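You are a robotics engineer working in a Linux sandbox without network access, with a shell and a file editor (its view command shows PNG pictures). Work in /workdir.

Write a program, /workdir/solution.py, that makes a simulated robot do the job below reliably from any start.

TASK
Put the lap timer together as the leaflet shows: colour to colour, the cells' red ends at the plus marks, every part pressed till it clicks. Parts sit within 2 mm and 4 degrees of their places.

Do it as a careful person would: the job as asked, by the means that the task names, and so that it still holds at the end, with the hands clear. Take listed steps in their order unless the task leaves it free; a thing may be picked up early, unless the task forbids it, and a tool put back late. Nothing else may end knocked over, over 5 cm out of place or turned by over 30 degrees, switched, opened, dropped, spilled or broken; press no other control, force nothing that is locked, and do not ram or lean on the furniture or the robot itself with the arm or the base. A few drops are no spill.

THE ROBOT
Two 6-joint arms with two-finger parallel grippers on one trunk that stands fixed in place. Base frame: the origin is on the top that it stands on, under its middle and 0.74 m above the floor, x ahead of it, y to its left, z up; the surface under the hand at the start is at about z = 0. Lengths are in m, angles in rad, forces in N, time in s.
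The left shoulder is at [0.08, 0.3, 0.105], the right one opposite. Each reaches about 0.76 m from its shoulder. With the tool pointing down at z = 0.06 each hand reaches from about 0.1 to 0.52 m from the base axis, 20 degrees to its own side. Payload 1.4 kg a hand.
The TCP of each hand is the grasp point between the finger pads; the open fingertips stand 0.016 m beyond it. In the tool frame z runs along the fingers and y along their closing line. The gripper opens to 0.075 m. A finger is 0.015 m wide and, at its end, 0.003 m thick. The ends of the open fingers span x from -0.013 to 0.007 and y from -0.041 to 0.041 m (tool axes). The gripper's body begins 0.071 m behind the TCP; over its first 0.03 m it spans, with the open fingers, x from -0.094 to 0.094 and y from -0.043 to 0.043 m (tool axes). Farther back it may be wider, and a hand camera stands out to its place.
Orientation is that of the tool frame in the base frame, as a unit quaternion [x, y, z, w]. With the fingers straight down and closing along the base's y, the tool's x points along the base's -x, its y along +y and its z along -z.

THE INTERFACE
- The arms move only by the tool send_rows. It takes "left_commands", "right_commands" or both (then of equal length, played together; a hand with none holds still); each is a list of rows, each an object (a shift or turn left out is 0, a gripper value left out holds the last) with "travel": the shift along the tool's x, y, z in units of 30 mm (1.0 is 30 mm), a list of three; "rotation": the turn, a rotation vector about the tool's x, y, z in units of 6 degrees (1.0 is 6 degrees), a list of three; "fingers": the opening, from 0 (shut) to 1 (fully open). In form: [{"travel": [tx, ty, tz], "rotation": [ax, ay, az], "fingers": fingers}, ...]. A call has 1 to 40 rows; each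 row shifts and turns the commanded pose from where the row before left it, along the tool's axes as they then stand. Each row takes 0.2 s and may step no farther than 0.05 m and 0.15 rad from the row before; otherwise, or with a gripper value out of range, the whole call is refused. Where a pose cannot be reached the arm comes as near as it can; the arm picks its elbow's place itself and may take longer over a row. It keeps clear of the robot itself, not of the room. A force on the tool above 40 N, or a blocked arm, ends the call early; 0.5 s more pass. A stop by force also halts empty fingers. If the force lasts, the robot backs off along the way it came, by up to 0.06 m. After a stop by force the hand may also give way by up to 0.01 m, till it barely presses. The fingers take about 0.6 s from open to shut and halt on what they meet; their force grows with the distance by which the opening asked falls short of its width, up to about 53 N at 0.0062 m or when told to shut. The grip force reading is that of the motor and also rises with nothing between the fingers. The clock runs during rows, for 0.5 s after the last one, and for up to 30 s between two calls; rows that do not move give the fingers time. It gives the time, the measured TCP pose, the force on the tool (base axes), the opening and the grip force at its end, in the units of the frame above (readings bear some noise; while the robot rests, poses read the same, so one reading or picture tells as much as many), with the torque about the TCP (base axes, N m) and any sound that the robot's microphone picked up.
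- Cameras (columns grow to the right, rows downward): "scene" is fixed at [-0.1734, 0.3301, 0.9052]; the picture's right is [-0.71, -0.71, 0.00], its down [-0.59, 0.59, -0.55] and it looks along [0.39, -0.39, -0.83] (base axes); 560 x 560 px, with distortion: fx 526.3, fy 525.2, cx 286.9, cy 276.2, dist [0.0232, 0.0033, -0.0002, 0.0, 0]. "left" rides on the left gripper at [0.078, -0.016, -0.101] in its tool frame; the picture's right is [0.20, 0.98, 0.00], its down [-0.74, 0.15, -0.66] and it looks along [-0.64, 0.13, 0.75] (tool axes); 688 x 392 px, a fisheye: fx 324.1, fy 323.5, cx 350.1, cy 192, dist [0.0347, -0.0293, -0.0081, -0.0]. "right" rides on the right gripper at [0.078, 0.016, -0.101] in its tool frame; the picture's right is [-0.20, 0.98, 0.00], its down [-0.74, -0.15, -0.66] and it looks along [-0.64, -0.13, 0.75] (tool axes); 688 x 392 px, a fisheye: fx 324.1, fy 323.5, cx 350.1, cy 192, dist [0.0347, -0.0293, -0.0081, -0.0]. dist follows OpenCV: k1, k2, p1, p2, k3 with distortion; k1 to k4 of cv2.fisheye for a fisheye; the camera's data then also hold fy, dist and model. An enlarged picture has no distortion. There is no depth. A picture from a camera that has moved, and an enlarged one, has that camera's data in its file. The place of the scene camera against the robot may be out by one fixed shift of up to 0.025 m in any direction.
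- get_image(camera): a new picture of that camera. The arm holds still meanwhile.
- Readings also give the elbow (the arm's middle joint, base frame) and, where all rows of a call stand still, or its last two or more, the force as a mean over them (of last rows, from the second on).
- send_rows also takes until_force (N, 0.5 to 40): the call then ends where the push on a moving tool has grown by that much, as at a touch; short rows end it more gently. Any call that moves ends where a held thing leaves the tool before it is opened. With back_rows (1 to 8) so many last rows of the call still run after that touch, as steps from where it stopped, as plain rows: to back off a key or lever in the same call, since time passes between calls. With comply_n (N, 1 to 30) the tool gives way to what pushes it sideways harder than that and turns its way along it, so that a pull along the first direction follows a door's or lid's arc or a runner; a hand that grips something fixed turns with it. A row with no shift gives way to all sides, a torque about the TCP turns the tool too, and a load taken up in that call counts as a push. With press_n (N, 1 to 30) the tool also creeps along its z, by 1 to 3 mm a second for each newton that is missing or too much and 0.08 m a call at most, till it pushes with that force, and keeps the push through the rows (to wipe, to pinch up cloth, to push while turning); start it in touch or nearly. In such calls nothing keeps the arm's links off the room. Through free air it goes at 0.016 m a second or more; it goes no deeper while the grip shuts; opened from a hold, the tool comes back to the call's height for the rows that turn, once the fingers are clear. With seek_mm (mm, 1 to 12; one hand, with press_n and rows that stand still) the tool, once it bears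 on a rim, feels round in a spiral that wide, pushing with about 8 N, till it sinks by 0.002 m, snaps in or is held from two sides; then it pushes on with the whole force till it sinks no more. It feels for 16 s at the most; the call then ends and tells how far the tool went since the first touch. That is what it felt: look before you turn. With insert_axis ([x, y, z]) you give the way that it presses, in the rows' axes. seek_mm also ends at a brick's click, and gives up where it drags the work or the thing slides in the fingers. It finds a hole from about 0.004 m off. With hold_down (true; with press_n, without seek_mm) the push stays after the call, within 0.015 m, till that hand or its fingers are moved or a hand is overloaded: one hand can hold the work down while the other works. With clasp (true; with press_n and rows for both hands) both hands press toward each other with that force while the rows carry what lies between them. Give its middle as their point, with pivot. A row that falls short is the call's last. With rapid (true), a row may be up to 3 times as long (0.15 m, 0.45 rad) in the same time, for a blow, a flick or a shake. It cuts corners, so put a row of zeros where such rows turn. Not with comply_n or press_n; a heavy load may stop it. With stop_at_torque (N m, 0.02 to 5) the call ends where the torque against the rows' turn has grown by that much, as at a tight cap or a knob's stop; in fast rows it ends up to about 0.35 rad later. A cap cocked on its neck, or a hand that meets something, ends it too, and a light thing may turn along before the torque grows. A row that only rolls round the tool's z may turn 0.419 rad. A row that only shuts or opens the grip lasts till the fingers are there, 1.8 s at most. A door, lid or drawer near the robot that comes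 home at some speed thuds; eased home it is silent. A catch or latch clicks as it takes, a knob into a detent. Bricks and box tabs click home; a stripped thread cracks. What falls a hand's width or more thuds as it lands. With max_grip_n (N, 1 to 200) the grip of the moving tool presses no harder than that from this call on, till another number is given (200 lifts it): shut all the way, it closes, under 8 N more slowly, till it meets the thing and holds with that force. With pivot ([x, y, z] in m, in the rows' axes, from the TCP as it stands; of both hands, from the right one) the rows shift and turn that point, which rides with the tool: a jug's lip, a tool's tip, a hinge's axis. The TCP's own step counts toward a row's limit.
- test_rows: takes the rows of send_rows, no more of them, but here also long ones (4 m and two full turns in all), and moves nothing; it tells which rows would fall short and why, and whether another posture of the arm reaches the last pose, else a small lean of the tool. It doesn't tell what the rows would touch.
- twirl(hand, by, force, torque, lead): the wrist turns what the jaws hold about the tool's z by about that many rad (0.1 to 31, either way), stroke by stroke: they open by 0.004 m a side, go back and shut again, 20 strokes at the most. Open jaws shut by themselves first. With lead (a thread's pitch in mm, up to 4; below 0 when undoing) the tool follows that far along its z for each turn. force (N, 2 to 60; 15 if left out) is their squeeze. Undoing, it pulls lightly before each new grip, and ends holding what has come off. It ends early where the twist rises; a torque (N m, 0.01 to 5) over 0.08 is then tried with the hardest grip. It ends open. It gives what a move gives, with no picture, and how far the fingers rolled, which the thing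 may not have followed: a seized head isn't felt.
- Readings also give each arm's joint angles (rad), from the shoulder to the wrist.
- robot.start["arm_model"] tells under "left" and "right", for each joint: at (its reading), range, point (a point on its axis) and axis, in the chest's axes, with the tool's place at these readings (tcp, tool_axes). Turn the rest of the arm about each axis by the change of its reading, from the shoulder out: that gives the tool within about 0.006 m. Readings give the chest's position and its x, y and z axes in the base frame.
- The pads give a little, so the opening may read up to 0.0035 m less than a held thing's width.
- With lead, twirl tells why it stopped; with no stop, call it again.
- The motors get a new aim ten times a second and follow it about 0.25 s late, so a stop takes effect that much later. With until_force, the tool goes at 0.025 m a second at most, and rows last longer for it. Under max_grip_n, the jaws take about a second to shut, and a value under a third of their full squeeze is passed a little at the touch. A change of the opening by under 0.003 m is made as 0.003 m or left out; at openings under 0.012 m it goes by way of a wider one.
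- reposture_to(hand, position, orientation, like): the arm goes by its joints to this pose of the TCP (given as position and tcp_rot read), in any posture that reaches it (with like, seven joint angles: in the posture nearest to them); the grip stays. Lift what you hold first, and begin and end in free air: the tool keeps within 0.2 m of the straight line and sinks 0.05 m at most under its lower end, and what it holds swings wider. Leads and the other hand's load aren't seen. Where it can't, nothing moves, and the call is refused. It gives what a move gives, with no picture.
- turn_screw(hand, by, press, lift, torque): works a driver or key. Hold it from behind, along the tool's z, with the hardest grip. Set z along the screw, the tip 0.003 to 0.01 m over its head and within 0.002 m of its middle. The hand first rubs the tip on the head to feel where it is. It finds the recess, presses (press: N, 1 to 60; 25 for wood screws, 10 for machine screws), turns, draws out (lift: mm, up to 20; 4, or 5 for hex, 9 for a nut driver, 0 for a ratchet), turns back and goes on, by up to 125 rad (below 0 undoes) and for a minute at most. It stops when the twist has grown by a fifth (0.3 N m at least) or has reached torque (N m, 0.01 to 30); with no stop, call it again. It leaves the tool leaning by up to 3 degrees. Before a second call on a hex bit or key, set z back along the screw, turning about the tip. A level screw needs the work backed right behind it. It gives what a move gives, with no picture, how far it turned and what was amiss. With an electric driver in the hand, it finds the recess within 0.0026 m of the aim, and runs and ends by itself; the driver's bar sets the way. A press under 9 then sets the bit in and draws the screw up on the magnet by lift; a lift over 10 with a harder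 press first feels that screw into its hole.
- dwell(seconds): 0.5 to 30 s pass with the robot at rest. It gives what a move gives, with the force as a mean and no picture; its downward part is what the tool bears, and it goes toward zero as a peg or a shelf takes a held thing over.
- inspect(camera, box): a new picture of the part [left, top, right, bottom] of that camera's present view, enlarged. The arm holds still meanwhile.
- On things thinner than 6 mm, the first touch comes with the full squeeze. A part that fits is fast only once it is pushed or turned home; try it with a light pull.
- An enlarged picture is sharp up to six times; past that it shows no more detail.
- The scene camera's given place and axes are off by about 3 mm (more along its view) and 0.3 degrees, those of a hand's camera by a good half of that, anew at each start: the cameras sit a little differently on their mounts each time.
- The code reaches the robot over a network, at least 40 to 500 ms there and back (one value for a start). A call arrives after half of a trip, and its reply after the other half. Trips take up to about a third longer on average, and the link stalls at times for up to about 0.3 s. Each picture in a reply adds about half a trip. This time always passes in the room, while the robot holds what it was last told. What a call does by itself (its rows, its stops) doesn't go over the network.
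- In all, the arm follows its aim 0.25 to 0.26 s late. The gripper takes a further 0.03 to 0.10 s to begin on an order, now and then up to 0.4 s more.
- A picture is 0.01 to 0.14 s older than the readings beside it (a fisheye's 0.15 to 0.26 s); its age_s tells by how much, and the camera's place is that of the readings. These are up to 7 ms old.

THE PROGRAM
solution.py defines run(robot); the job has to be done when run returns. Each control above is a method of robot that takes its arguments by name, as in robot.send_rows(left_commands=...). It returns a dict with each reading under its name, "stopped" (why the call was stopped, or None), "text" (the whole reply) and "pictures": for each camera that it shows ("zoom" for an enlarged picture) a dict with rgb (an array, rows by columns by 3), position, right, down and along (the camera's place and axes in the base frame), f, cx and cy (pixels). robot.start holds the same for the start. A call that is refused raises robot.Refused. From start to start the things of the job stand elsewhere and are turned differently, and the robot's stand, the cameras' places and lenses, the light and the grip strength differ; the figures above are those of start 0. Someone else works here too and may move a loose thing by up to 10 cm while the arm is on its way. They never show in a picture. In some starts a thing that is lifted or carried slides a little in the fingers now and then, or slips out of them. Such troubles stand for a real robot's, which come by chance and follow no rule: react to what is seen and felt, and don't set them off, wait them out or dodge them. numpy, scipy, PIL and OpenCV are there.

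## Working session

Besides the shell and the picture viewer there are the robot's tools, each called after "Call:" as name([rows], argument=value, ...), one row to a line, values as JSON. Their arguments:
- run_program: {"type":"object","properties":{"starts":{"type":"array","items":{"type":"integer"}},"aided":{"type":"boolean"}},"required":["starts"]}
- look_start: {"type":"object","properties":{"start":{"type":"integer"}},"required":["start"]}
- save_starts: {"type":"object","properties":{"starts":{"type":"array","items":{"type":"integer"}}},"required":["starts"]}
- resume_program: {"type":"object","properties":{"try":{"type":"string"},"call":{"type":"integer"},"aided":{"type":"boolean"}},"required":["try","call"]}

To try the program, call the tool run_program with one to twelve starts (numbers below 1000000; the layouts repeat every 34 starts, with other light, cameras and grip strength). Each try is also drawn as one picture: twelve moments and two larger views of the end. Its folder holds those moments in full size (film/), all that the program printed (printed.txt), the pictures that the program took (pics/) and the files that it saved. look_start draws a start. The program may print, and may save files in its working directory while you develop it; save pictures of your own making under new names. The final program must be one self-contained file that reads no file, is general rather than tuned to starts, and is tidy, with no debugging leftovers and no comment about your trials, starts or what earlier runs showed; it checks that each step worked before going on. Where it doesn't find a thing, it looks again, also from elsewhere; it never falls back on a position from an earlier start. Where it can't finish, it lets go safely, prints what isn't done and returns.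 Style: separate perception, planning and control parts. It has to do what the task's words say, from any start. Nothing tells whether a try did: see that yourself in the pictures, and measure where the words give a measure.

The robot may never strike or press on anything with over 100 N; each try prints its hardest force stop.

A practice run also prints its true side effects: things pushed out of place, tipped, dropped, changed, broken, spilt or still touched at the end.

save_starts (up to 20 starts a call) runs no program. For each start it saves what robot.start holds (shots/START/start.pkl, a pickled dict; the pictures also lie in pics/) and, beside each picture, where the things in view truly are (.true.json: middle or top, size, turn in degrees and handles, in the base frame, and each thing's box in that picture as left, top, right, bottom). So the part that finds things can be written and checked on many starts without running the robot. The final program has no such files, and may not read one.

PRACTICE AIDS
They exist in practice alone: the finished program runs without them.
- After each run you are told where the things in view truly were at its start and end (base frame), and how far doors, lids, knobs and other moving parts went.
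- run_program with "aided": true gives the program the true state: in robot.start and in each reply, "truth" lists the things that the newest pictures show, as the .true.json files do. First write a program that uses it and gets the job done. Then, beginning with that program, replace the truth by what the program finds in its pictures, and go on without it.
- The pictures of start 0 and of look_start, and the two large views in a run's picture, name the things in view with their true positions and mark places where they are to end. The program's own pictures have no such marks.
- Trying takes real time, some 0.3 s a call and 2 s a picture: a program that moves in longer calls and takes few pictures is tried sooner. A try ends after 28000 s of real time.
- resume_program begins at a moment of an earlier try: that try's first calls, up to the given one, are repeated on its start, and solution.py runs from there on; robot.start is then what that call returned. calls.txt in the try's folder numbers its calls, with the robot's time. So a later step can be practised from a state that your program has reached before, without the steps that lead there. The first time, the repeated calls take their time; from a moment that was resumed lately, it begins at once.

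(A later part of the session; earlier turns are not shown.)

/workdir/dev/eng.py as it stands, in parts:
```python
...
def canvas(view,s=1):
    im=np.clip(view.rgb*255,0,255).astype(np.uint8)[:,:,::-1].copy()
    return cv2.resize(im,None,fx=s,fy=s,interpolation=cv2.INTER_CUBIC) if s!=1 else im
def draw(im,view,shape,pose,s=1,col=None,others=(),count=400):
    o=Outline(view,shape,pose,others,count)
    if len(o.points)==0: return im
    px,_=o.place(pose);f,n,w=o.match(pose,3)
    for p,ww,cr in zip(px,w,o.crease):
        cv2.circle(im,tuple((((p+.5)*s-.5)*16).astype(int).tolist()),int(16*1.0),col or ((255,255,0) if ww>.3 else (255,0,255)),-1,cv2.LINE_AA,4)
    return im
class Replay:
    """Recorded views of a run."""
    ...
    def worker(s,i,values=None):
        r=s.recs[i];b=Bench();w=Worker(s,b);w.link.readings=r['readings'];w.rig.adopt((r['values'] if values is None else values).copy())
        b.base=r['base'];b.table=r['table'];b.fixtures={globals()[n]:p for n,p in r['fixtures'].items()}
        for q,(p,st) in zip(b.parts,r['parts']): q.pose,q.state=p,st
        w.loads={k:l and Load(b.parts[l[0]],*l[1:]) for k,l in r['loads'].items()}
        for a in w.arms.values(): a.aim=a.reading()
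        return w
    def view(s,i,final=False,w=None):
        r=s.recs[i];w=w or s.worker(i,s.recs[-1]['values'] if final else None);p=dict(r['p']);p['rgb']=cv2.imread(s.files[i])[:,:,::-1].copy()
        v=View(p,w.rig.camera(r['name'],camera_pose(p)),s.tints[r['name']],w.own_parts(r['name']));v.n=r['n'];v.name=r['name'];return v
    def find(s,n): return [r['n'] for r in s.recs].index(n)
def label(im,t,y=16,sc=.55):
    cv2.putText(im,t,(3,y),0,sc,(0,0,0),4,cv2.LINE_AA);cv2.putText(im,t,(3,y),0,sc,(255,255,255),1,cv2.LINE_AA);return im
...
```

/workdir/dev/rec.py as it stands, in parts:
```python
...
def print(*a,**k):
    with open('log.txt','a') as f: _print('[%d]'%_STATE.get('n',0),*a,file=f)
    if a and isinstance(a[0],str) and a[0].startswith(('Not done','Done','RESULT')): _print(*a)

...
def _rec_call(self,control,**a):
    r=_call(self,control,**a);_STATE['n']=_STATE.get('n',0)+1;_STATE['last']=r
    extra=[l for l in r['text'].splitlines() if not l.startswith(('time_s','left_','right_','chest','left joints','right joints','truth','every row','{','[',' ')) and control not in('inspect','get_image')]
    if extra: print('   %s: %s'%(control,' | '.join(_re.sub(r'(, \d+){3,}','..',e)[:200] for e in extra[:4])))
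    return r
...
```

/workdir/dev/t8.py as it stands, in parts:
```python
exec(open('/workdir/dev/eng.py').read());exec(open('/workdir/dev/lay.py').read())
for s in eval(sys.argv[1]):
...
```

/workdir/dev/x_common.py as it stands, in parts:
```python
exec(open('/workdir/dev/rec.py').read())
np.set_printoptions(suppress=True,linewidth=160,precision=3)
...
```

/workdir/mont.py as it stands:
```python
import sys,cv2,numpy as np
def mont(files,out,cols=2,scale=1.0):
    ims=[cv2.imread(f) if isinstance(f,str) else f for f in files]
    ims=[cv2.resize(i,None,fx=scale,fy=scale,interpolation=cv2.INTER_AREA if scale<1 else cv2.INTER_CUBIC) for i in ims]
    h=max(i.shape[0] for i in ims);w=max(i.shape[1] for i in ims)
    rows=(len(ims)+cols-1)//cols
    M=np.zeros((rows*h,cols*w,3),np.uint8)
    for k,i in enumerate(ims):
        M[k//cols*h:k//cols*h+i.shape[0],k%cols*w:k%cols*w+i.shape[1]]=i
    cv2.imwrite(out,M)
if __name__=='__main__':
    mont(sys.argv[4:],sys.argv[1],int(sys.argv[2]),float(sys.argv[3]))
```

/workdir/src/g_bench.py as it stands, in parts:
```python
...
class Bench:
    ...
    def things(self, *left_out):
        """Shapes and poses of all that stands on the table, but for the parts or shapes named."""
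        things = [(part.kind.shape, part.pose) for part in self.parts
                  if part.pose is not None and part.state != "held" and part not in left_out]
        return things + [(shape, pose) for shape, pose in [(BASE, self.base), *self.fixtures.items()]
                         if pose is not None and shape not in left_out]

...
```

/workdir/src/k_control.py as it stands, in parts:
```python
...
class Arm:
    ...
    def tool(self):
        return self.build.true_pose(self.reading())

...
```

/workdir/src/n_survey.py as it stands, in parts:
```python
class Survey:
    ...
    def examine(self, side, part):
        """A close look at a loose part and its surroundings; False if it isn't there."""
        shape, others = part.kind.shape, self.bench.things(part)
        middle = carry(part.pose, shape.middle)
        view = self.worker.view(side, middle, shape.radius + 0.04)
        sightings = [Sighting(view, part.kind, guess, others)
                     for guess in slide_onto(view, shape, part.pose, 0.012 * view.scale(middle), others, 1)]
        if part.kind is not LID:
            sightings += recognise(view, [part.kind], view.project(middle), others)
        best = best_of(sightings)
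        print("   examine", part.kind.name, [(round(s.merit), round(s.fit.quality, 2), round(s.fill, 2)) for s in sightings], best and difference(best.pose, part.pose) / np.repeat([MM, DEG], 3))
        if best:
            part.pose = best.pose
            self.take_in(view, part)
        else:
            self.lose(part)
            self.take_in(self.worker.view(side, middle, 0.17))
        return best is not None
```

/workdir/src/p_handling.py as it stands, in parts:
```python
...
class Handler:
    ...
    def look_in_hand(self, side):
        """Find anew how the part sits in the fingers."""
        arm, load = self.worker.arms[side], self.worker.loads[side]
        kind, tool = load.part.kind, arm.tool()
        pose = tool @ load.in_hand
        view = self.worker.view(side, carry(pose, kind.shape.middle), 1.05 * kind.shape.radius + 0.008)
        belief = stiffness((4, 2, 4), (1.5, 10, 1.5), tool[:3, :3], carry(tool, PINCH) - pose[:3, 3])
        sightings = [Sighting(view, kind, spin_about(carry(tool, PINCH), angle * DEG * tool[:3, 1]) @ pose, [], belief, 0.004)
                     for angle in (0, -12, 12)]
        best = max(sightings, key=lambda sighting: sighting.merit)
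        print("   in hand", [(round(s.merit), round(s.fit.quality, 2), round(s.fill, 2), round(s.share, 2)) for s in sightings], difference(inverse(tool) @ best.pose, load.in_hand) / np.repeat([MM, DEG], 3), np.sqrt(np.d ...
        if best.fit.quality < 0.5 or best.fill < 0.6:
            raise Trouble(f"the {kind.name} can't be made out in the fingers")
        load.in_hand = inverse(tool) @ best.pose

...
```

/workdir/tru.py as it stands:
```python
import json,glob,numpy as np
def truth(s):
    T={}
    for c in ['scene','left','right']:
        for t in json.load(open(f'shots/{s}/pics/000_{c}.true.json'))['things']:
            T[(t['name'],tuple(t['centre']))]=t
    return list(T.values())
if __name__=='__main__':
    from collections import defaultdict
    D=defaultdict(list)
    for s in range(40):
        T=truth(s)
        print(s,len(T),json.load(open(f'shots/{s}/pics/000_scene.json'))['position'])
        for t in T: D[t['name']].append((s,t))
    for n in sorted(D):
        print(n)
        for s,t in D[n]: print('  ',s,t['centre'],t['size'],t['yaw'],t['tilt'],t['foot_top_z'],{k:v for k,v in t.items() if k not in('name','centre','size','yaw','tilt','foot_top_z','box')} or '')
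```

```bash
cd /workdir && cut -c1-230 runs/015_start7/log.txt | head -120
```

```text
[61]    found [('knob', [253.0, -312.0, 8.0])] lost []
[64]    found [('blue aerial', [329.0, 271.0, 8.0]), ('yellow receiver', [331.0, 337.0, 11.0])] lost []
[65]    found [('yellow aerial', [480.0, 391.0, 8.0])] lost []
[70]    found [('red receiver', [502.0, 480.0, 11.0])] lost []
[71]    found [('lid', [458.0, -247.0, 27.0])] lost []
[78]    found [('green receiver', [408.0, 183.0, 8.0]), ('green aerial', [425.0, 128.0, 6.0]), ('red aerial', [482.0, 151.0, 6.0]), ('blue receiver', [407.0, 243.0, 9.0])] lost []
[88]    found [('processor', [195.0, -183.0, 13.0])] lost []
[101]    found [('cell', [145.0, -21.0, 9.0])] lost []
[104]    found [('cell', [288.0, -78.0, 6.0])] lost []
[104] == red receiver loose t 290 cpu 126
[107]    examine red receiver [(1117, 0.95, np.float32(0.98)), (1131, 0.98, np.float32(0.98)), (776, 0.71, np.float32(0.9)), (1131, 0.98, np.float32(0.98)), (775, 0.71, np.float32(0.91)), (168, 0.22, np.float32(0.79))] [-11.882   
[107]    take red receiver left cost 6.7 tool [0.49  0.494 0.018] [ 0.178  0.004 -0.984] w 0.034 0.048
[110]    sank False [ 0.017 -0.269  1.262  0.144  0.061 -0.212] [-0.8  0.5  0.7]
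[111]    width 0.033
[113]    in hand [(1027, 0.94, np.float32(0.97), np.float64(0.99)), (1056, 0.98, np.float32(0.97), np.float64(1.0)), (1026, 0.94, np.float32(0.97), np.float64(0.99))] [ 0.716  0.373 -0.362 -0.104 -0.629 -0.066] [0.154 0.142 0.328 
[113] == red receiver held t 312 cpu 131
[116]    set down left cost 6.6 tool [0.443 0.485 0.021] [ 0.174  0.    -0.985] up [1. 0. 0.]
[117]    in hand [(1000, 0.9, np.float32(0.96), np.float64(0.98)), (999, 0.9, np.float32(0.96), np.float64(0.98)), (999, 0.89, np.float32(0.96), np.float64(0.99))] [1.204 0.953 0.394 0.421 1.976 0.272] [0.163 0.123 0.341 0.367 0.5
[118]    send_rows: stopped in row 10 (left hand): the force on the tool changed by as much as was asked; the commanded pose now lies on the row's line, as far along as the tool got
[118]    sank True -3.3322001103578014 [ 0.2 -0.5 -0.1]
[120] == red receiver loose t 333 cpu 134
[123]    examine red receiver [(955, 0.91, np.float32(0.97)), (958, 0.91, np.float32(0.97)), (614, 0.66, np.float32(0.87)), (607, 0.69, np.float32(0.85)), (593, 0.66, np.float32(0.85)), (952, 0.91, np.float32(0.97))] [-1.597 -4.47
[123]    take red receiver left cost 4.1 tool [0.44  0.483 0.016] [ 0.484  0.005 -0.875] w 0.034 0.048
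[126]    sank False [-0.748 -1.558  3.031 -0.084 -0.028 -0.327] [0.2 1.  2.3]
[127]    width 0.0332
[129]    in hand [(950, 0.93, np.float32(0.98), np.float64(0.98)), (752, 0.71, np.float32(0.97), np.float64(0.99)), (954, 0.95, np.float32(0.98), np.float64(0.98))] [ 0.582  0.932 -0.006  0.642 -0.383  0.302] [0.167 0.118 0.535 0.
[129] == red receiver held t 351 cpu 140
[131]    set down left cost 3.8 tool [0.44  0.485 0.023] [-0.643  0.    -0.766] up [0. 0. 1.]
[132]    in hand [(710, 0.71, np.float32(0.94), np.float64(0.99)), (632, 0.64, np.float32(0.93), np.float64(1.0)), (610, 0.57, np.float32(0.96), np.float64(0.98))] [ 0.085 -0.611 -0.687  0.434 -0.322  0.119] [0.152 0.606 0.115 0.8
[133]    send_rows: stopped in row 10 (left hand): the force on the tool changed by as much as was asked; the commanded pose now lies on the row's line, as far along as the tool got
[133]    sank True -0.3124781518006256 [-1.4  0.  -0.6]
[135] == red receiver loose t 366 cpu 142
[138]    examine red receiver [(827, 0.94, np.float32(0.91)), (681, 0.72, np.float32(0.79)), (647, 0.7, np.float32(0.79)), (823, 0.94, np.float32(0.91)), (652, 0.7, np.float32(0.79)), (679, 0.72, np.float32(0.79))] [-2.157 -3.305 
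[138]    take red receiver left cost 0.0 tool [0.438 0.489 0.022] [ 0.003  0.002 -1.   ] w 0.034 0.048
[142]    sank False [-0.332  0.755  2.09   0.173 -0.387  0.088] [ 1.   0.9 -0.2]
[143]    width 0.0328
[145]    in hand [(721, 0.78, np.float32(0.92), np.float64(0.99)), (735, 0.81, np.float32(0.92), np.float64(0.99)), (633, 0.7, np.float32(0.91), np.float64(0.99))] [ 0.326  0.637 -0.758  0.304  0.224 -0.575] [0.176 0.201 0.349 0.3
[145] == red receiver held t 382 cpu 145
[147]    seat red receiver left cost 0.0 tool [0.334 0.205 0.039] [-0.004  0.001 -1.   ] w 0.034 0.048
[148]    in hand [(671, 0.75, np.float32(0.93), np.float64(0.99)), (724, 0.82, np.float32(0.92), np.float64(0.99)), (614, 0.68, np.float32(0.92), np.float64(0.99))] [ 0.035  0.168 -0.272  0.212 -0.191 -0.014] [0.207 0.234 0.434 0.
[149]    timer 0.66 826 [ 0.973  1.203 -0.547 -0.074 -0.259  0.167] [0.082 0.069 0.183 0.17  0.214 0.07 ]
[149]    off by [-2.433 -0.547 19.894  0.115  0.075 -0.24 ]
[155]    in hand [(721, 0.81, np.float32(0.93), np.float64(0.99)), (721, 0.81, np.float32(0.93), np.float64(0.99)), (714, 0.76, np.float32(0.93), np.float64(0.99))] [ 0.126 -0.394  0.31  -0.03   0.9    0.213] [0.202 0.228 0.374 0.
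[156]    timer 0.65 797 [ 0.702  0.486 -0.342 -0.103 -0.27  -0.015] [0.085 0.066 0.164 0.138 0.184 0.07 ]
[156]    off by [ 0.512  0.306 10.769 -0.922 -0.043  0.129]
[164]    send_rows: stopped in row 5 (left hand): the force on the tool changed by as much as was asked; the commanded pose now lies on the row's line, as far along as the tool got
[164]    touch True [-0.211  0.017  0.259 -0.131 -0.035 -0.013] [-0.2  0.   1. ] 0
[165]    send_rows: heard: snap | stopped in row 3 (left hand): the force on the tool changed by as much as was asked; the commanded pose now lies on the row's line, as far along as the tool got
[165]    press 6 True [-0.297  0.031 -0.912 -0.287 -0.198 -0.18 ] [-1.1  2.3 -2.6] 0
[166]    send_rows: stopped in row 3 (left hand): the force on the tool changed by as much as was asked; the commanded pose now lies on the row's line, as far along as the tool got
[166]    press 8 True [-0.291  0.248 -1.018 -0.368 -0.118 -0.02 ] [-2.8  1.1 -1.8] 0
[167]    send_rows: stopped in row 3 (left hand): the force on the tool changed by as much as was asked; the commanded pose now lies on the row's line, as far along as the tool got
[167]    press 12 True [-0.391  0.152 -1.101 -0.449 -0.199 -0.022] [-2.6  1.8 -0.2] 0
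[168]    send_rows: stopped in row 4 (left hand): the force on the tool changed by as much as was asked; the commanded pose now lies on the row's line, as far along as the tool got
[168]    press 20 True [-0.485  0.383 -1.175 -0.687 -0.28   0.051] [-1.7  1.6  2.1] 0
[169]    send_rows: stopped in row 4 (left hand): the force on the tool changed by as much as was asked; the commanded pose now lies on the row's line, as far along as the tool got
[169]    press 25 True [-0.478  0.411 -1.374 -0.927 -0.202  0.128] [0.  2.2 2.7] 0
[171] == red receiver placed t 415 cpu 147
[174]    timer 0.77 762 [ 0.571  0.685 -0.861  0.178 -0.273  0.014] [0.062 0.076 0.196 0.233 0.21  0.063]
[181]    send_rows: stopped in row 7 (left hand): the force on the tool changed by as much as was asked; the commanded pose now lies on the row's line, as far along as the tool got
[181]    press 6 True [-1.401 -0.869 -0.441  0.068  0.245 -0.14 ] [ 0.6  0.5 -0.6] 0
[182]    send_rows: stopped in row 3 (left hand): the force on the tool changed by as much as was asked; the commanded pose now lies on the row's line, as far along as the tool got
[182]    press 8 True [-1.902 -0.761 -0.229 -0.022  0.175 -0.143] [-0.5  0.   0.1] 0
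[183]    send_rows: stopped in row 3 (left hand): the force on the tool changed by as much as was asked; the commanded pose now lies on the row's line, as far along as the tool got
[183]    press 12 True [-2.198 -0.847 -0.554 -0.158  0.356 -0.146] [-1.4  0.6  0.3] 0
[184]    send_rows: stopped in row 4 (left hand): the force on the tool changed by as much as was asked; the commanded pose now lies on the row's line, as far along as the tool got
[184]    press 20 True [-3.412 -1.869 -0.587 -0.298  0.539 -0.31 ] [-1.4  0.4  1.5] 0
[185]    send_rows: stopped in row 4 (left hand): the force on the tool changed by as much as was asked; the commanded pose now lies on the row's line, as far along as the tool got
[185]    press 25 True [-4.297 -1.477 -0.672 -1.084  0.641 -0.262] [-0.1  0.5  3.7] 0
[186] == yellow receiver loose t 434 cpu 148
[189]    examine yellow receiver [(843, 0.79, np.float32(0.93)), (831, 0.78, np.float32(0.92)), (834, 0.79, np.float32(0.93)), (595, 0.61, np.float32(0.86)), (177, 0.27, np.float32(0.81)), (610, 0.62, np.float32(0.86))] [-12.552  
[189] Trouble: no grip can take the yellow receiver where it lies
[189] == green receiver loose t 439 cpu 152
[192]    examine green receiver [(1115, 0.94, np.float32(0.97)), (1114, 0.94, np.float32(0.97)), (851, 0.74, np.float32(0.92)), (1103, 0.94, np.float32(0.96)), (870, 0.76, np.float32(0.92)), (96, 0.09, np.float32(0.79))] [ 0.115 -
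[192]    take green receiver left cost 7.3 tool [0.402 0.187 0.017] [-0.028  0.002 -1.   ] w 0.034 0.039
[194]    sank False [-0.408 -0.523  1.025 -0.216  0.041  0.072] [-1.3  0.1 -0.3]
[195]    width 0.033
[197]    in hand [(999, 0.9, np.float32(0.96), np.float64(1.0)), (999, 0.9, np.float32(0.96), np.float64(1.0)), (974, 0.86, np.float32(0.97), np.float64(1.0))] [-0.141  0.141 -0.655  0.171 -0.153  0.309] [0.229 0.088 0.288 0.426 0
[197] == green receiver held t 460 cpu 159
[199]    set down left cost 6.6 tool [0.344 0.523 0.022] [ 0.  0. -1.] up [1. 0. 0.]
[200]    in hand [(1002, 0.9, np.float32(0.94), np.float64(0.99)), (1002, 0.9, np.float32(0.94), np.float64(0.99)), (1007, 0.9, np.float32(0.95), np.float64(0.98))] [ 0.37   1.239 -0.208  0.359  4.007 -0.011] [0.187 0.151 0.28  0.
[201]    send_rows: stopped in row 11 (left hand): the force on the tool changed by as much as was asked; the commanded pose now lies on the row's line, as far along as the tool got
[201]    sank True -4.5295245919462435 [-0.1 -0.8 -0.2]
[203] == green receiver loose t 479 cpu 162
[206]    examine green receiver [(972, 0.94, np.float32(0.97)), (970, 0.93, np.float32(0.97)), (613, 0.66, np.float32(0.87)), (599, 0.69, np.float32(0.83)), (594, 0.69, np.float32(0.84)), (217, 0.33, np.float32(0.9))] [-1.632 -4.6
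[206]    take green receiver left cost 4.2 tool [0.34  0.523 0.016] [ 0.507  0.017 -0.862] w 0.034 0.048
[210]    sank False [-0.201 -0.513  1.903 -0.396 -0.47   0.016] [-0.2 -1.2  1.9]
[211]    width 0.033
[213]    in hand [(929, 0.91, np.float32(0.97), np.float64(0.99)), (764, 0.72, np.float32(0.97), np.float64(0.99)), (913, 0.87, np.float32(0.98), np.float64(0.98))] [ 0.445  0.885  0.31   0.469 -1.978 -0.015] [0.167 0.094 0.456 0.
[213] == green receiver held t 498 cpu 168
[215]    set down left cost 3.6 tool [0.342 0.526 0.023] [-0.643  0.    -0.766] up [0. 0. 1.]
[216]    in hand [(784, 0.77, np.float32(0.95), np.float64(0.99)), (692, 0.67, np.float32(0.95), np.float64(0.99)), (807, 0.78, np.float32(0.95), np.float64(0.99))] [ 1.126 -0.036 -1.785  0.25   3.119 -0.031] [0.369 0.473 0.16  0.
[217]    send_rows: stopped in row 10 (left hand): the force on the tool changed by as much as was asked; the commanded pose now lies on the row's line, as far along as the tool got
[217]    sank True -1.3821388218585275 [-0.5  0.5 -0.2]
[219] == green receiver loose t 513 cpu 171
[222]    examine green receiver [(745, 0.94, np.float32(0.9)), (311, 0.48, np.float32(0.77)), (301, 0.46, np.float32(0.74)), (492, 0.65, np.float32(0.72)), (490, 0.65, np.float32(0.71)), (742, 0.94, np.float32(0.9))] [ 1.936 -4.97
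[222]    take green receiver left cost 0.0 tool [0.344 0.526 0.021] [ 0.005  0.007 -1.   ] w 0.022 0.036
[224]    sank False [ 1.035 -1.478  1.736 -0.085 -0.357 -0.444] [-0.3  0.4  0.7]
[225]    width 0.0208
[227]    in hand [(546, 0.78, np.float32(0.87), np.float64(0.96)), (519, 0.75, np.float32(0.87), np.float64(0.96)), (514, 0.72, np.float32(0.88), np.float64(0.96))] [-0.052 -0.147 -0.705  0.32   0.1    0.353] [0.184 0.266 0.339 0.
[227] == green receiver held t 529 cpu 174
[229]    seat green receiver left cost 0.0 tool [0.335 0.106 0.039] [-0.003  0.002 -1.   ] w 0.022 0.036
[230]    in hand [(569, 0.78, np.float32(0.9), np.float64(0.95)), (419, 0.62, np.float32(0.88), np.float64(0.96)), (535, 0.73, np.float32(0.89), np.float64(0.96))] [-0.711  0.049 -0.048  0.403  0.377  0.368] [0.282 0.174 0.356 0.3
[231]    timer 0.72 924 [ 0.732 -0.296  0.109 -0.166 -0.322 -0.01 ] [0.044 0.08  0.133 0.132 0.184 0.037]
[231]    off by [-0.475 -0.199 20.611 -0.16   0.681 -0.549]
[239]    in hand [(567, 0.78, np.float32(0.9), np.float64(0.95)), (536, 0.75, np.float32(0.9), np.float64(0.95)), (541, 0.73, np.float32(0.9), np.float64(0.95))] [ 0.456 -0.477 -0.177  0.258  0.226  0.066] [0.247 0.23  0.354 0.441
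[240]    timer 0.71 915 [ 1.041  0.32   0.308 -0.171 -0.374  0.16 ] [0.044 0.086 0.132 0.129 0.181 0.037]
[240]    off by [-0.675 -1.094 10.824 -0.316  0.278 -0.211]
[248]    send_rows: stopped in row 5 (left hand): the force on the tool changed by as much as was asked; the commanded pose now lies on the row's line, as far along as the tool got
[248]    touch True [ 0.168 -0.377  0.852 -0.093 -0.176  0.026] [-0.9  0.5 -1. ] 0
[249]    send_rows: heard: snap | stopped in row 2 (left hand): the force on the tool changed by as much as was asked; the commanded pose now lies on the row's line, as far along as the tool got
[249]    press 6 True [-0.019 -0.578 -0.237 -0.207 -0.177  0.022] [-0.3  0.7 -3. ] 0
[250]    send_rows: stopped in row 3 (left hand): the force on the tool changed by as much as was asked; the commanded pose now lies on the row's line, as far along as the tool got
[250]    press 8 True [-0.12  -0.98  -0.752 -0.208 -0.061  0.022] [-0.1  1.2 -0.5] 0
[251]    send_rows: stopped in row 3 (left hand): the force on the tool changed by as much as was asked; the commanded pose now lies on the row's line, as far along as the tool got
[251]    press 12 True [-0.109 -0.675 -0.824 -0.321 -0.178  0.018] [-0.4  1.8 -1.2] 0
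[252]    send_rows: stopped in row 4 (left hand): the force on the tool changed by as much as was asked; the commanded pose now lies on the row's line, as far along as the tool got
[252]    press 20 True [ 0.106 -0.576 -0.952 -0.548 -0.523  0.01 ] [0.4 1.2 2.3] 0
[253]    send_rows: stopped in row 6 (left hand): the force on the tool changed by as much as was asked; the commanded pose now lies on the row's line, as far along as the tool got
[253]    press 25 True [-0.292 -0.982 -1.542 -0.663 -0.523  0.006] [1.5 0.8 7.3] 0
```

```bash
cd /workdir && sed -i 's/round(s.fill, 2), round(s.share, 2))/round(float(s.fill), 2))/; s/round(s.fill, 2))/round(float(s.fill), 2))/' src/*.py; python - <<'EOF'
from tru import truth
for t in truth(7): print(t['name'],t['size'],t['foot_top_z'],end='; ')
EOF
echo; grep -v "send_rows: stopped\|press\|in hand" runs/015_start1/log.txt | sed 's/np.float..//g' | cut -c1-170 | grep -v examine | head -90
```

```text
red receiver [0.022, 0.034, 0.042] [0.0, 0.022]; yellow receiver [0.022, 0.034, 0.042] [0.0, 0.022]; green receiver [0.022, 0.034, 0.042] [0.0, 0.022]; blue receiver [0.022, 0.034, 0.042] [0.0, 0.022]; purple cell [0.065, 0.018, 0.018] [0.0, 0.018]; purple cell [0.065, 0.018, 0.018] [0.003, 0.023]; processor module [0.028, 0.036, 0.04] [0.0, 0.028]; grey timer lid [0.21, 0.132, 0.048] [0.0, 0.048]; red stub aerial [0.018, 0.018, 0.066] [-0.004, 0.02]; yellow stub aerial [0.018, 0.018, 0.066] [-0.004, 0.02]; green stub aerial [0.018, 0.018, 0.066] [-0.004, 0.02]; blue stub aerial [0.018, 0.018, 0.066] [-0.002, 0.019]; orange menu knob [0.022, 0.022, 0.016] [0.0, 0.016]; peg block [0.21, 0.04, 0.022] [0.0, 0.022]; timer base [0.21, 0.132, 0.031] [0.0, 0.031]; leaflet [0.42, 0.193, 0.265] [0.0, 0.265]; 
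[2]    send_rows: head pan, tilt: [0.072, 1.018]
[4]    send_rows: head pan, tilt: [0.072, 1.018]
[7]    send_rows: head pan, tilt: [0.072, 1.018]
[10]    send_rows: head pan, tilt: [0.072, 1.018]
[11]    send_rows: head pan, tilt: [0.072, 1.018]
[14]    send_rows: head pan, tilt: [0.072, 1.018]
[17]    send_rows: head pan, tilt: [0.072, 1.018]
[20]    send_rows: head pan, tilt: [0.072, 1.018]
[23]    send_rows: head pan, tilt: [0.072, 1.018]
[26]    send_rows: head pan, tilt: [0.072, 1.018]
[28]    send_rows: head pan, tilt: [0.072, 1.018]
[31]    send_rows: head pan, tilt: [0.072, 1.018]
[34]    send_rows: head pan, tilt: [0.072, 1.018]
[37]    send_rows: head pan, tilt: [0.072, 1.018]
[40]    send_rows: head pan, tilt: [0.072, 1.018]
[43]    send_rows: head pan, tilt: [0.072, 1.018]
[47]    send_rows: head pan, tilt: [0.072, 1.018]
[49]    send_rows: head pan, tilt: [0.072, 1.018]
[52]    send_rows: head pan, tilt: [0.072, 1.018]
[54]    send_rows: head pan, tilt: [0.072, 1.018]
[57]    send_rows: head pan, tilt: [0.072, 1.018]
[59]    found [('processor', [156.0, -239.0, 14.0])] lost []
[60]    found [('cell', [21.0, -134.0, 9.0]), ('cell', [253.0, -211.0, 9.0]), ('yellow receiver', [138.0, 109.0, 10.0])] lost []
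[63]    found [('lid', [423.0, -240.0, 21.0]), ('knob', [257.0, -350.0, 11.0])] lost []
[65]    found [('red aerial', [276.0, 396.0, 8.0]), ('green aerial', [331.0, 281.0, 8.0]), ('blue receiver', [371.0, 327.0, 10.0]), ('red receiver', [429.0, 299.0, 10.0])
[72]    send_rows: head pan, tilt: [0.072, 1.018]
[73]    found [('yellow aerial', [263.0, 279.0, 6.0])] lost []
[75]    send_rows: head pan, tilt: [0.072, 1.018]
[76]    found [('green receiver', [425.0, 413.0, 8.0])] lost []
[76] == red receiver loose t 198 cpu 80
[76] Trouble: no grip can take the red receiver where it lies
[76] == yellow receiver loose t 198 cpu 80
[78]    send_rows: head pan, tilt: [0.072, 1.018]
[80]    send_rows: head pan, tilt: [0.072, 1.018]
[82] Trouble: the yellow receiver is not where it was seen
[82] == green receiver loose t 216 cpu 87
[84]    send_rows: head pan, tilt: [0.072, 1.018]
[86]    send_rows: head pan, tilt: [0.072, 1.018]
[87]    take green receiver left cost 6.6 tool [0.42  0.418 0.018] [-0.019  0.001 -1.   ] w 0.034 0.048
[88]    send_rows: head pan, tilt: [0.072, 1.018]
[89]    send_rows: head pan, tilt: [0.072, 1.018]
[90]    send_rows: head pan, tilt: [0.072, 1.018]
[90]    sank False [ 1.344  0.539  1.268 -0.06  -0.217 -0.137] [0.7 1.  0.7]
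[91]    send_rows: head pan, tilt: [0.072, 1.018]
[91]    width 0.033
[92]    send_rows: head pan, tilt: [0.072, 1.018]
[93] == green receiver held t 246 cpu 93
[95]    send_rows: head pan, tilt: [0.072, 1.018]
[96]    send_rows: head pan, tilt: [0.072, 1.018]
[96]    set down left cost 6.6 tool [0.127 0.496 0.022] [ 0.  0. -1.] up [1. 0. 0.]
[98]    send_rows: head pan, tilt: [0.072, 1.018] | stopped in row 10 (left hand): the force on the tool changed by as much as was asked; the commanded pose now lies on t
[98]    sank True -2.870691321458835 [-1.3  0.2  1.5]
[99]    send_rows: head pan, tilt: [0.072, 1.018]
[100]    send_rows: head pan, tilt: [0.072, 1.018]
[100] == green receiver loose t 267 cpu 96
[102]    send_rows: head pan, tilt: [0.072, 1.018]
[103]    take green receiver left cost 4.1 tool [0.125 0.495 0.016] [ 0.502  0.019 -0.865] w 0.034 0.048
[104]    send_rows: head pan, tilt: [0.072, 1.018]
[105]    send_rows: head pan, tilt: [0.072, 1.018]
[106]    send_rows: head pan, tilt: [0.072, 1.018]
[106]    sank False [ 0.555  0.661 -0.184 -0.124  0.09   0.014] [-0.2  0.8 -0.3]
[107]    send_rows: head pan, tilt: [0.072, 1.018]
[107]    width 0.0333
[108]    send_rows: head pan, tilt: [0.072, 1.018]
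[109] == green receiver held t 286 cpu 103
[111]    send_rows: head pan, tilt: [0.072, 1.018]
[111]    set down left cost 3.9 tool [0.124 0.498 0.023] [-0.643  0.    -0.766] up [0. 0. 1.]
[113]    send_rows: head pan, tilt: [0.072, 1.018] | stopped in row 10 (left hand): the force on the tool changed by as much as was asked; the commanded pose now lies on 
[113]    sank True -1.9778628147802597 [ 0.5 -1.4 -0.2]
[114]    send_rows: head pan, tilt: [0.072, 1.018]
[115]    send_rows: head pan, tilt: [0.072, 1.018]
[115] == green receiver loose t 300 cpu 105
[117]    send_rows: head pan, tilt: [0.072, 1.018]
[118]    take green receiver left cost 0.1 tool [0.126 0.501 0.022] [ 0.008  0.021 -1.   ] w 0.022 0.036
[119]    send_rows: head pan, tilt: [0.072, 1.018]
[120]    send_rows: head pan, tilt: [0.072, 1.018]
[121]    send_rows: head pan, tilt: [0.072, 1.018]
[121]    sank False [-1.072 -0.98  -0.029  0.236  0.11   0.095] [0.1 0.  0.5]
[122]    send_rows: head pan, tilt: [0.072, 1.018]
[122]    width 0.021
[123]    send_rows: head pan, tilt: [0.072, 1.018]
[124] == green receiver held t 316 cpu 107
[126]    send_rows: head pan, tilt: [0.072, 1.018]
[126]    seat green receiver left cost 0.0 tool [0.284 0.057 0.037] [ 0.002  0.012 -1.   ] w 0.022 0.036
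[128]    timer 0.68 962 [-0.047 -0.639 -0.148 -0.165 -0.318 -0.004] [0.05  0.081 0.126 0.121 0.173 0.041]
[128]    off by [-1.45   0.35  18.584 -0.372  2.156 -0.343]
[129]    send_rows: head pan, tilt: [0.072, 1.018]
[130]    send_rows: head pan, tilt: [0.072, 1.018]
[131]    send_rows: head pan, tilt: [0.072, 1.018]
[132]    send_rows: head pan, tilt: [0.072, 1.018]
```

```bash
cd /workdir && python - <<'EOF'
p='dev/rec.py';s=open(p).read()
s=s.replace("'every row',","'every row','head pan',").replace("""    if extra: print(""","""    extra=[e.replace('the force on the tool changed by as much as was asked','FORCE').split('; the commanded pose now')[0] for e in extra];extra=[e for e in extra if not (e.endswith('FORCE') and len(extra)==1)]
    if extra: print(""")
open(p,'w').write(s)
EOF
grep -v "send_rows: \|press\|in hand" runs/015_start1/log.txt | sed 's/np.float..//g' | cut -c1-200 | grep -A1 -B2 "Trouble" | head -60
cat > dev/sh.py <<'EOF'
# show recorded views with the recorded state drawn: sh.py run n1 n2 ... [size]
exec(open('/workdir/dev/eng.py').read())
args=sys.argv[1:];size=600;plain='plain' in args;args=[a for a in args if a!='plain']
if args[-1].startswith('s'): size=int(args.pop()[1:])
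ims=[];R=None
for a in args:
    if 'start' in a: R=Replay(a);continue
    i=R.find(int(a));[R.view(j) for j in range(max(0,i-8),i)];w=R.worker(i);v=R.view(i,w=w);s=size/v.size[0];im=canvas(v,s)
    if not plain:
        for sh,p in w.bench.things(): draw(im,v,sh,p,s,others=[t for t in w.bench.things() if t[0] is not sh])
        for k,l in w.loads.items():
            if l: draw(im,v,l.part.kind.shape,w.arms[k].tool()@l.in_hand,s)
    ims.append(label(im,a+' '+v.name))
n=min(len(ims),max(1,1900//size));ims+=[ims[0]*0]*(-len(ims)%n)
cv2.imwrite('/workdir/v/sh.png',np.vstack([np.hstack(ims[k:k+n]) for k in range(0,len(ims),n)]))
EOF
python dev/sh.py 015_start7 155 156 189 015_start1 81 82 127 s620
```

```text
[76]    found [('green receiver', [425.0, 413.0, 8.0])] lost []
[76] == red receiver loose t 198 cpu 80
[76] Trouble: no grip can take the red receiver where it lies
[76] == yellow receiver loose t 198 cpu 80
[81]    examine yellow receiver [(356, 0.65, (0.64)), (-285, 0.07, (0.5)), (-256, 0.13, (0.49)), (-263, 0.16, (0.46)), (-221, 0.17, (0.49)), (-145, 0.26, (0.47))] None
[82] Trouble: the yellow receiver is not where it was seen
[82] == green receiver loose t 216 cpu 87
--
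[174]    examine blue receiver [(-890, 0.0, (0.0)), (227, 0.36, (0.78)), (225, 0.38, (0.76)), (69, 0.17, (0.78)), (233, 0.36, (0.79)), (16, 0.1, (0.75))] None
[175]    found [('blue receiver', [440.0, 411.0, 8.0])] lost []
[175] Trouble: the blue receiver is not where it was seen
[175] == red receiver loose t 394 cpu 116
[175] Trouble: no grip can take the red receiver where it lies
[175] == yellow receiver loose t 394 cpu 116
--
[195] == yellow receiver loose t 441 cpu 130
[198]    examine yellow receiver [(252, 0.96, (0.21))] None
[199] Trouble: the yellow receiver is not where it was seen
[199] == blue receiver loose t 447 cpu 134
--
[216] == blue receiver loose t 492 cpu 144
[219]    examine blue receiver [(-228, 0.56, (0.11))] None
[220] Trouble: the blue receiver is not where it was seen
[220] == red receiver loose t 498 cpu 147
[220] Trouble: no grip can take the red receiver where it lies
[220] RESULT ['red receiver', 'yellow receiver', 'blue receiver', 'cell', 'cell', 'processor', 'lid', 'red aerial', 'yellow aerial', 'green aerial', 'blue aerial', 'knob'] troubles 7 cpu 147
```

View /workdir/v/sh.png

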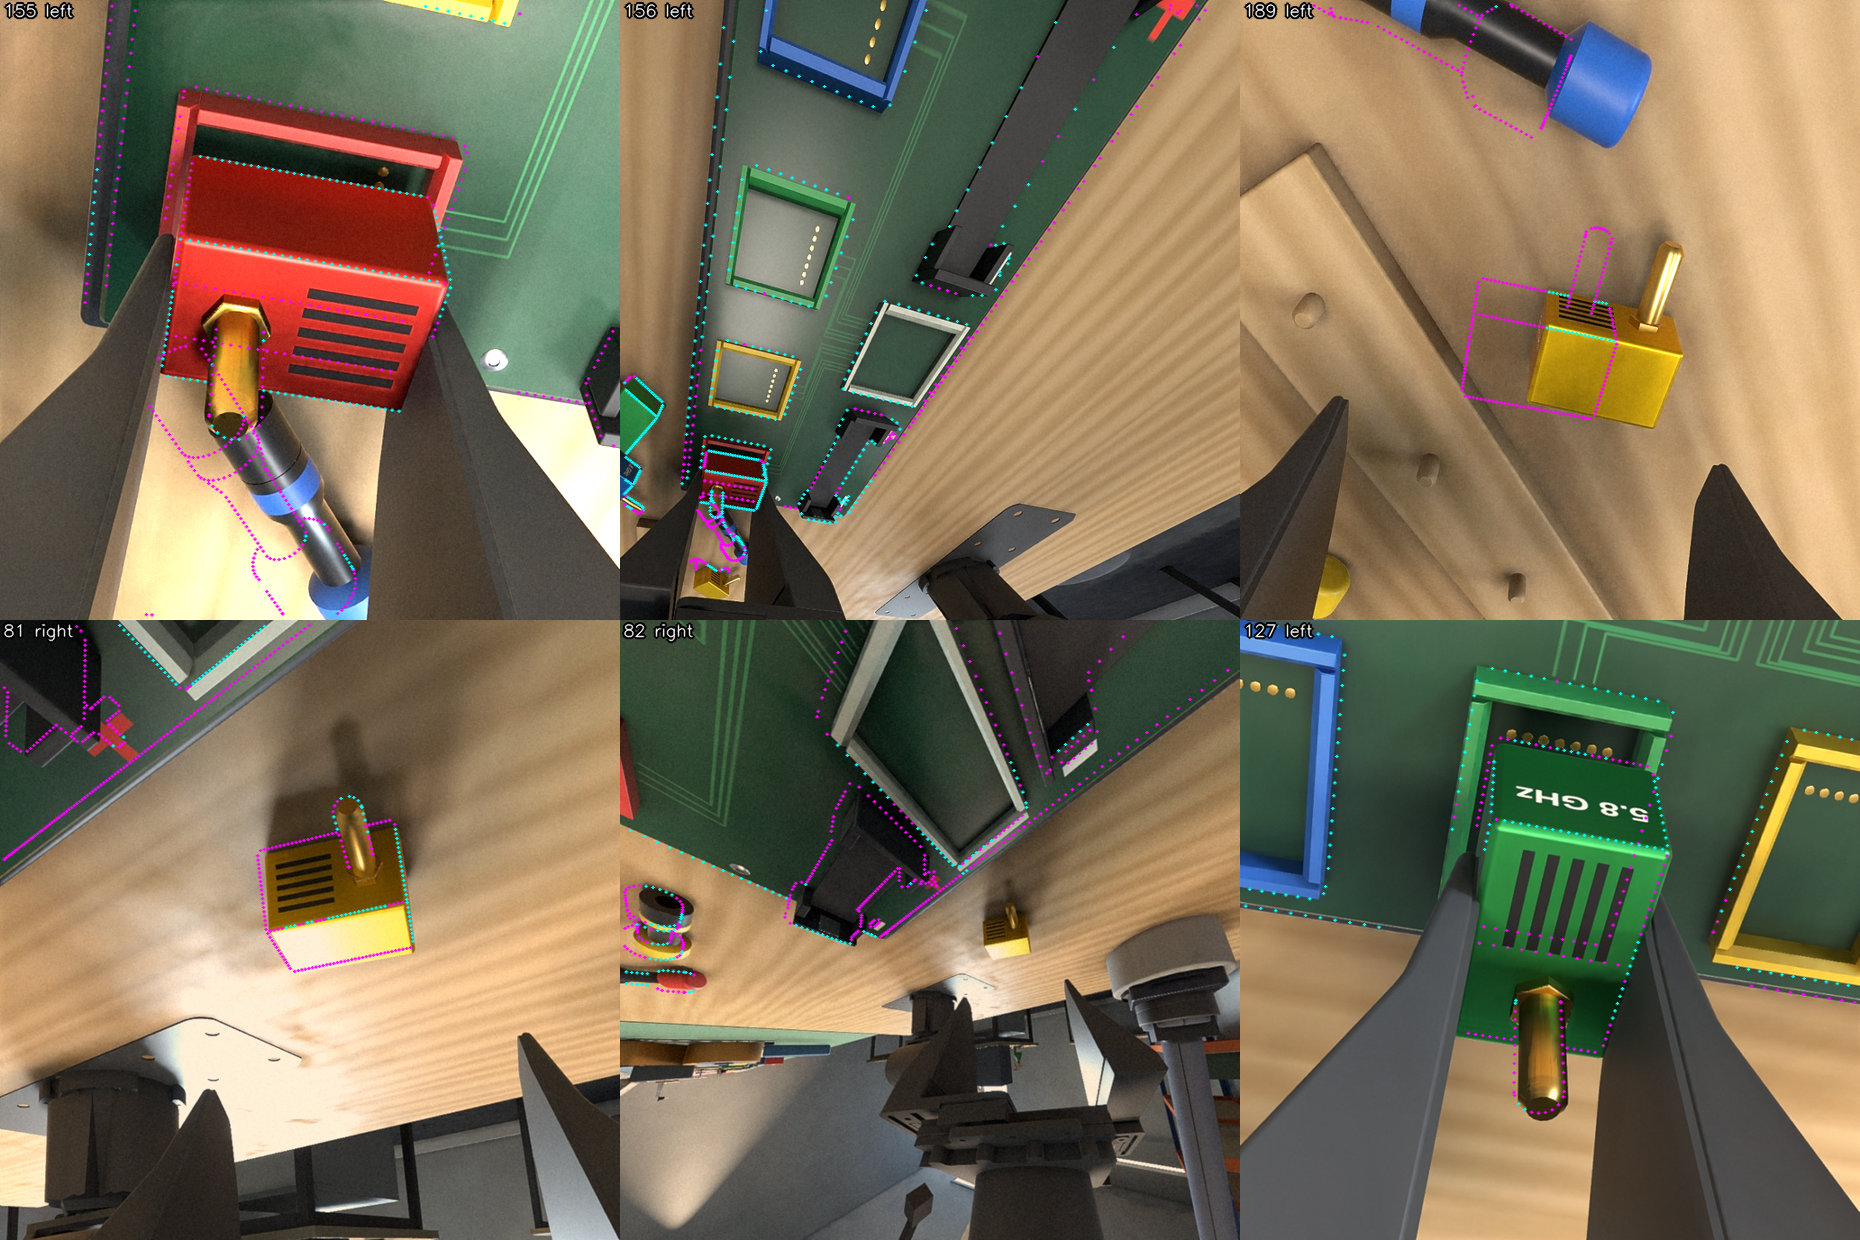

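```bash
cd /workdir && grep -v "send_rows: \|press" runs/015_start1/log.txt | sed 's/np.float..//g' | cut -c1-150 | awk -F'[][]' '$2>=160 && $2<=220'
```

```text
[169] == blue receiver loose t 382 cpu 111
[174]    examine blue receiver [(-890, 0.0, (0.0)), (227, 0.36, (0.78)), (225, 0.38, (0.76)), (69, 0.17, (0.78)), (233, 0.36, (0.79)), (16, 0.1, (0.75
[175]    found [('blue receiver', [440.0, 411.0, 8.0])] lost []
[175] Trouble: the blue receiver is not where it was seen
[175] == red receiver loose t 394 cpu 116
[175] Trouble: no grip can take the red receiver where it lies
[175] == yellow receiver loose t 394 cpu 116
[180]    found [('yellow receiver', [137.0, 111.0, 9.0])] lost []
[180] == yellow receiver loose t 407 cpu 120
[183]    examine yellow receiver [(1150, 0.97, (0.98)), (1148, 0.97, (0.98)), (883, 0.75, (0.93)), (1148, 0.97, (0.98)), (884, 0.75, (0.94)), (882, 0.
[183]    take yellow receiver right cost 6.6 tool [0.131 0.112 0.017] [-0.016  0.001 -1.   ] w 0.034 0.048
[186]    sank False [ 0.02   1.359  2.001  0.048  0.105 -0.193] [-0.4  1.  -0.1]
[187]    width 0.033
[189]    in hand [(918, 0.79, (0.95), (1.0)), (916, 0.79, (0.95), (1.0)), (879, 0.76, (0.96), (1.0))] [-0.702  0.017 -0.58   0.089 -0.235  0.27 ] [0.1
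[189] == yellow receiver held t 428 cpu 127
[191]    set down right cost 6.6 tool [0.022 0.12  0.022] [ 0.  0. -1.] up [1. 0. 0.]
[192]    in hand [(933, 0.77, (0.98), (0.99)), (1012, 0.88, (0.96), (1.0)), (933, 0.77, (0.98), (0.99))] [-0.394  0.052 -0.115  0.248 -0.02   0.171] [
[193]    sank True -2.2345355342304805 [1.2 0.4 0.8]
[195] == yellow receiver loose t 441 cpu 130
[198]    examine yellow receiver [(252, 0.96, (0.21))] None
[199] Trouble: the yellow receiver is not where it was seen
[199] == blue receiver loose t 447 cpu 134
[204]    examine blue receiver [(882, 0.78, (0.89)), (874, 0.78, (0.89)), (880, 0.78, (0.89)), (864, 0.77, (0.89)), (882, 0.78, (0.89)), (874, 0.78, (
[204]    take blue receiver left cost 6.8 tool [0.43  0.414 0.018] [-0.344  0.004 -0.939] w 0.034 0.048
[206]    sank False [ 0.329 -1.973  2.236 -0.154 -0.324  0.109] [-0.1  0.   0.6]
[207]    width 0.033
[209]    in hand [(806, 0.82, (0.88), (1.0)), (630, 0.59, (0.86), (1.0)), (806, 0.82, (0.88), (1.0))] [ 0.95   0.248 -0.689  0.208  1.166  0.24 ] [0.2
[209] == blue receiver held t 472 cpu 140
[212]    set down left cost 6.7 tool [0.13  0.494 0.023] [-0.342  0.    -0.94 ] up [1. 0. 0.]
[213]    in hand [(602, 0.72, (0.78), (1.0)), (551, 0.63, (0.77), (1.0)), (603, 0.72, (0.78), (1.0))] [ 1.964  0.037 -1.194 -0.143  0.785  0.102] [0.3
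[214]    sank True -2.783659748370155 [0.1 0.8 0.9]
[216] == blue receiver loose t 492 cpu 144
[219]    examine blue receiver [(-228, 0.56, (0.11))] None
[220] Trouble: the blue receiver is not where it was seen
[220] == red receiver loose t 498 cpu 147
[220] Trouble: no grip can take the red receiver where it lies
[220] RESULT ['red receiver', 'yellow receiver', 'blue receiver', 'cell', 'cell', 'processor', 'lid', 'red aerial', 'yellow aerial', 'green aerial', '
```

```bash
cd /workdir && python dev/sh.py 015_start1 198 219 213 015_start7 58 63 66 67 68 s470
```

```text
Traceback (most recent call last):
  File "/workdir/dev/sh.py", line 8, in <module>
    i=R.find(int(a));[R.view(j) for j in range(max(0,i-8),i)];w=R.worker(i);v=R.view(i,w=w);s=size/v.size[0];im=canvas(v,s)
  File "<string>", line 47, in find
ValueError: 58 is not in list
```

```bash
cd /workdir && python - <<'EOF'
exec(open('/workdir/dev/eng.py').read())
R=Replay('015_start7');print([(r['n'],r['name'][0]) for r in R.recs[:36]])
EOF
python dev/sh.py 015_start1 198 219 213 015_start7 60 63 66 67 68 s470
```

```text
[(5, 's'), (8, 'l'), (11, 'l'), (14, 'l'), (17, 'l'), (20, 'l'), (23, 'l'), (26, 'l'), (31, 'r'), (34, 'r'), (37, 'r'), (40, 'r'), (43, 'r'), (46, 'r'), (47, 's'), (52, 'l'), (57, 'r'), (60, 's'), (61, 's'), (62, 's'), (63, 's'), (64, 's'), (65, 's'), (66, 's'), (67, 's'), (68, 's'), (69, 's'), (70, 's'), (71, 's'), (72, 's'), (73, 's'), (74, 's'), (75, 's'), (78, 'l'), (83, 'r'), (88, 'l')]
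```

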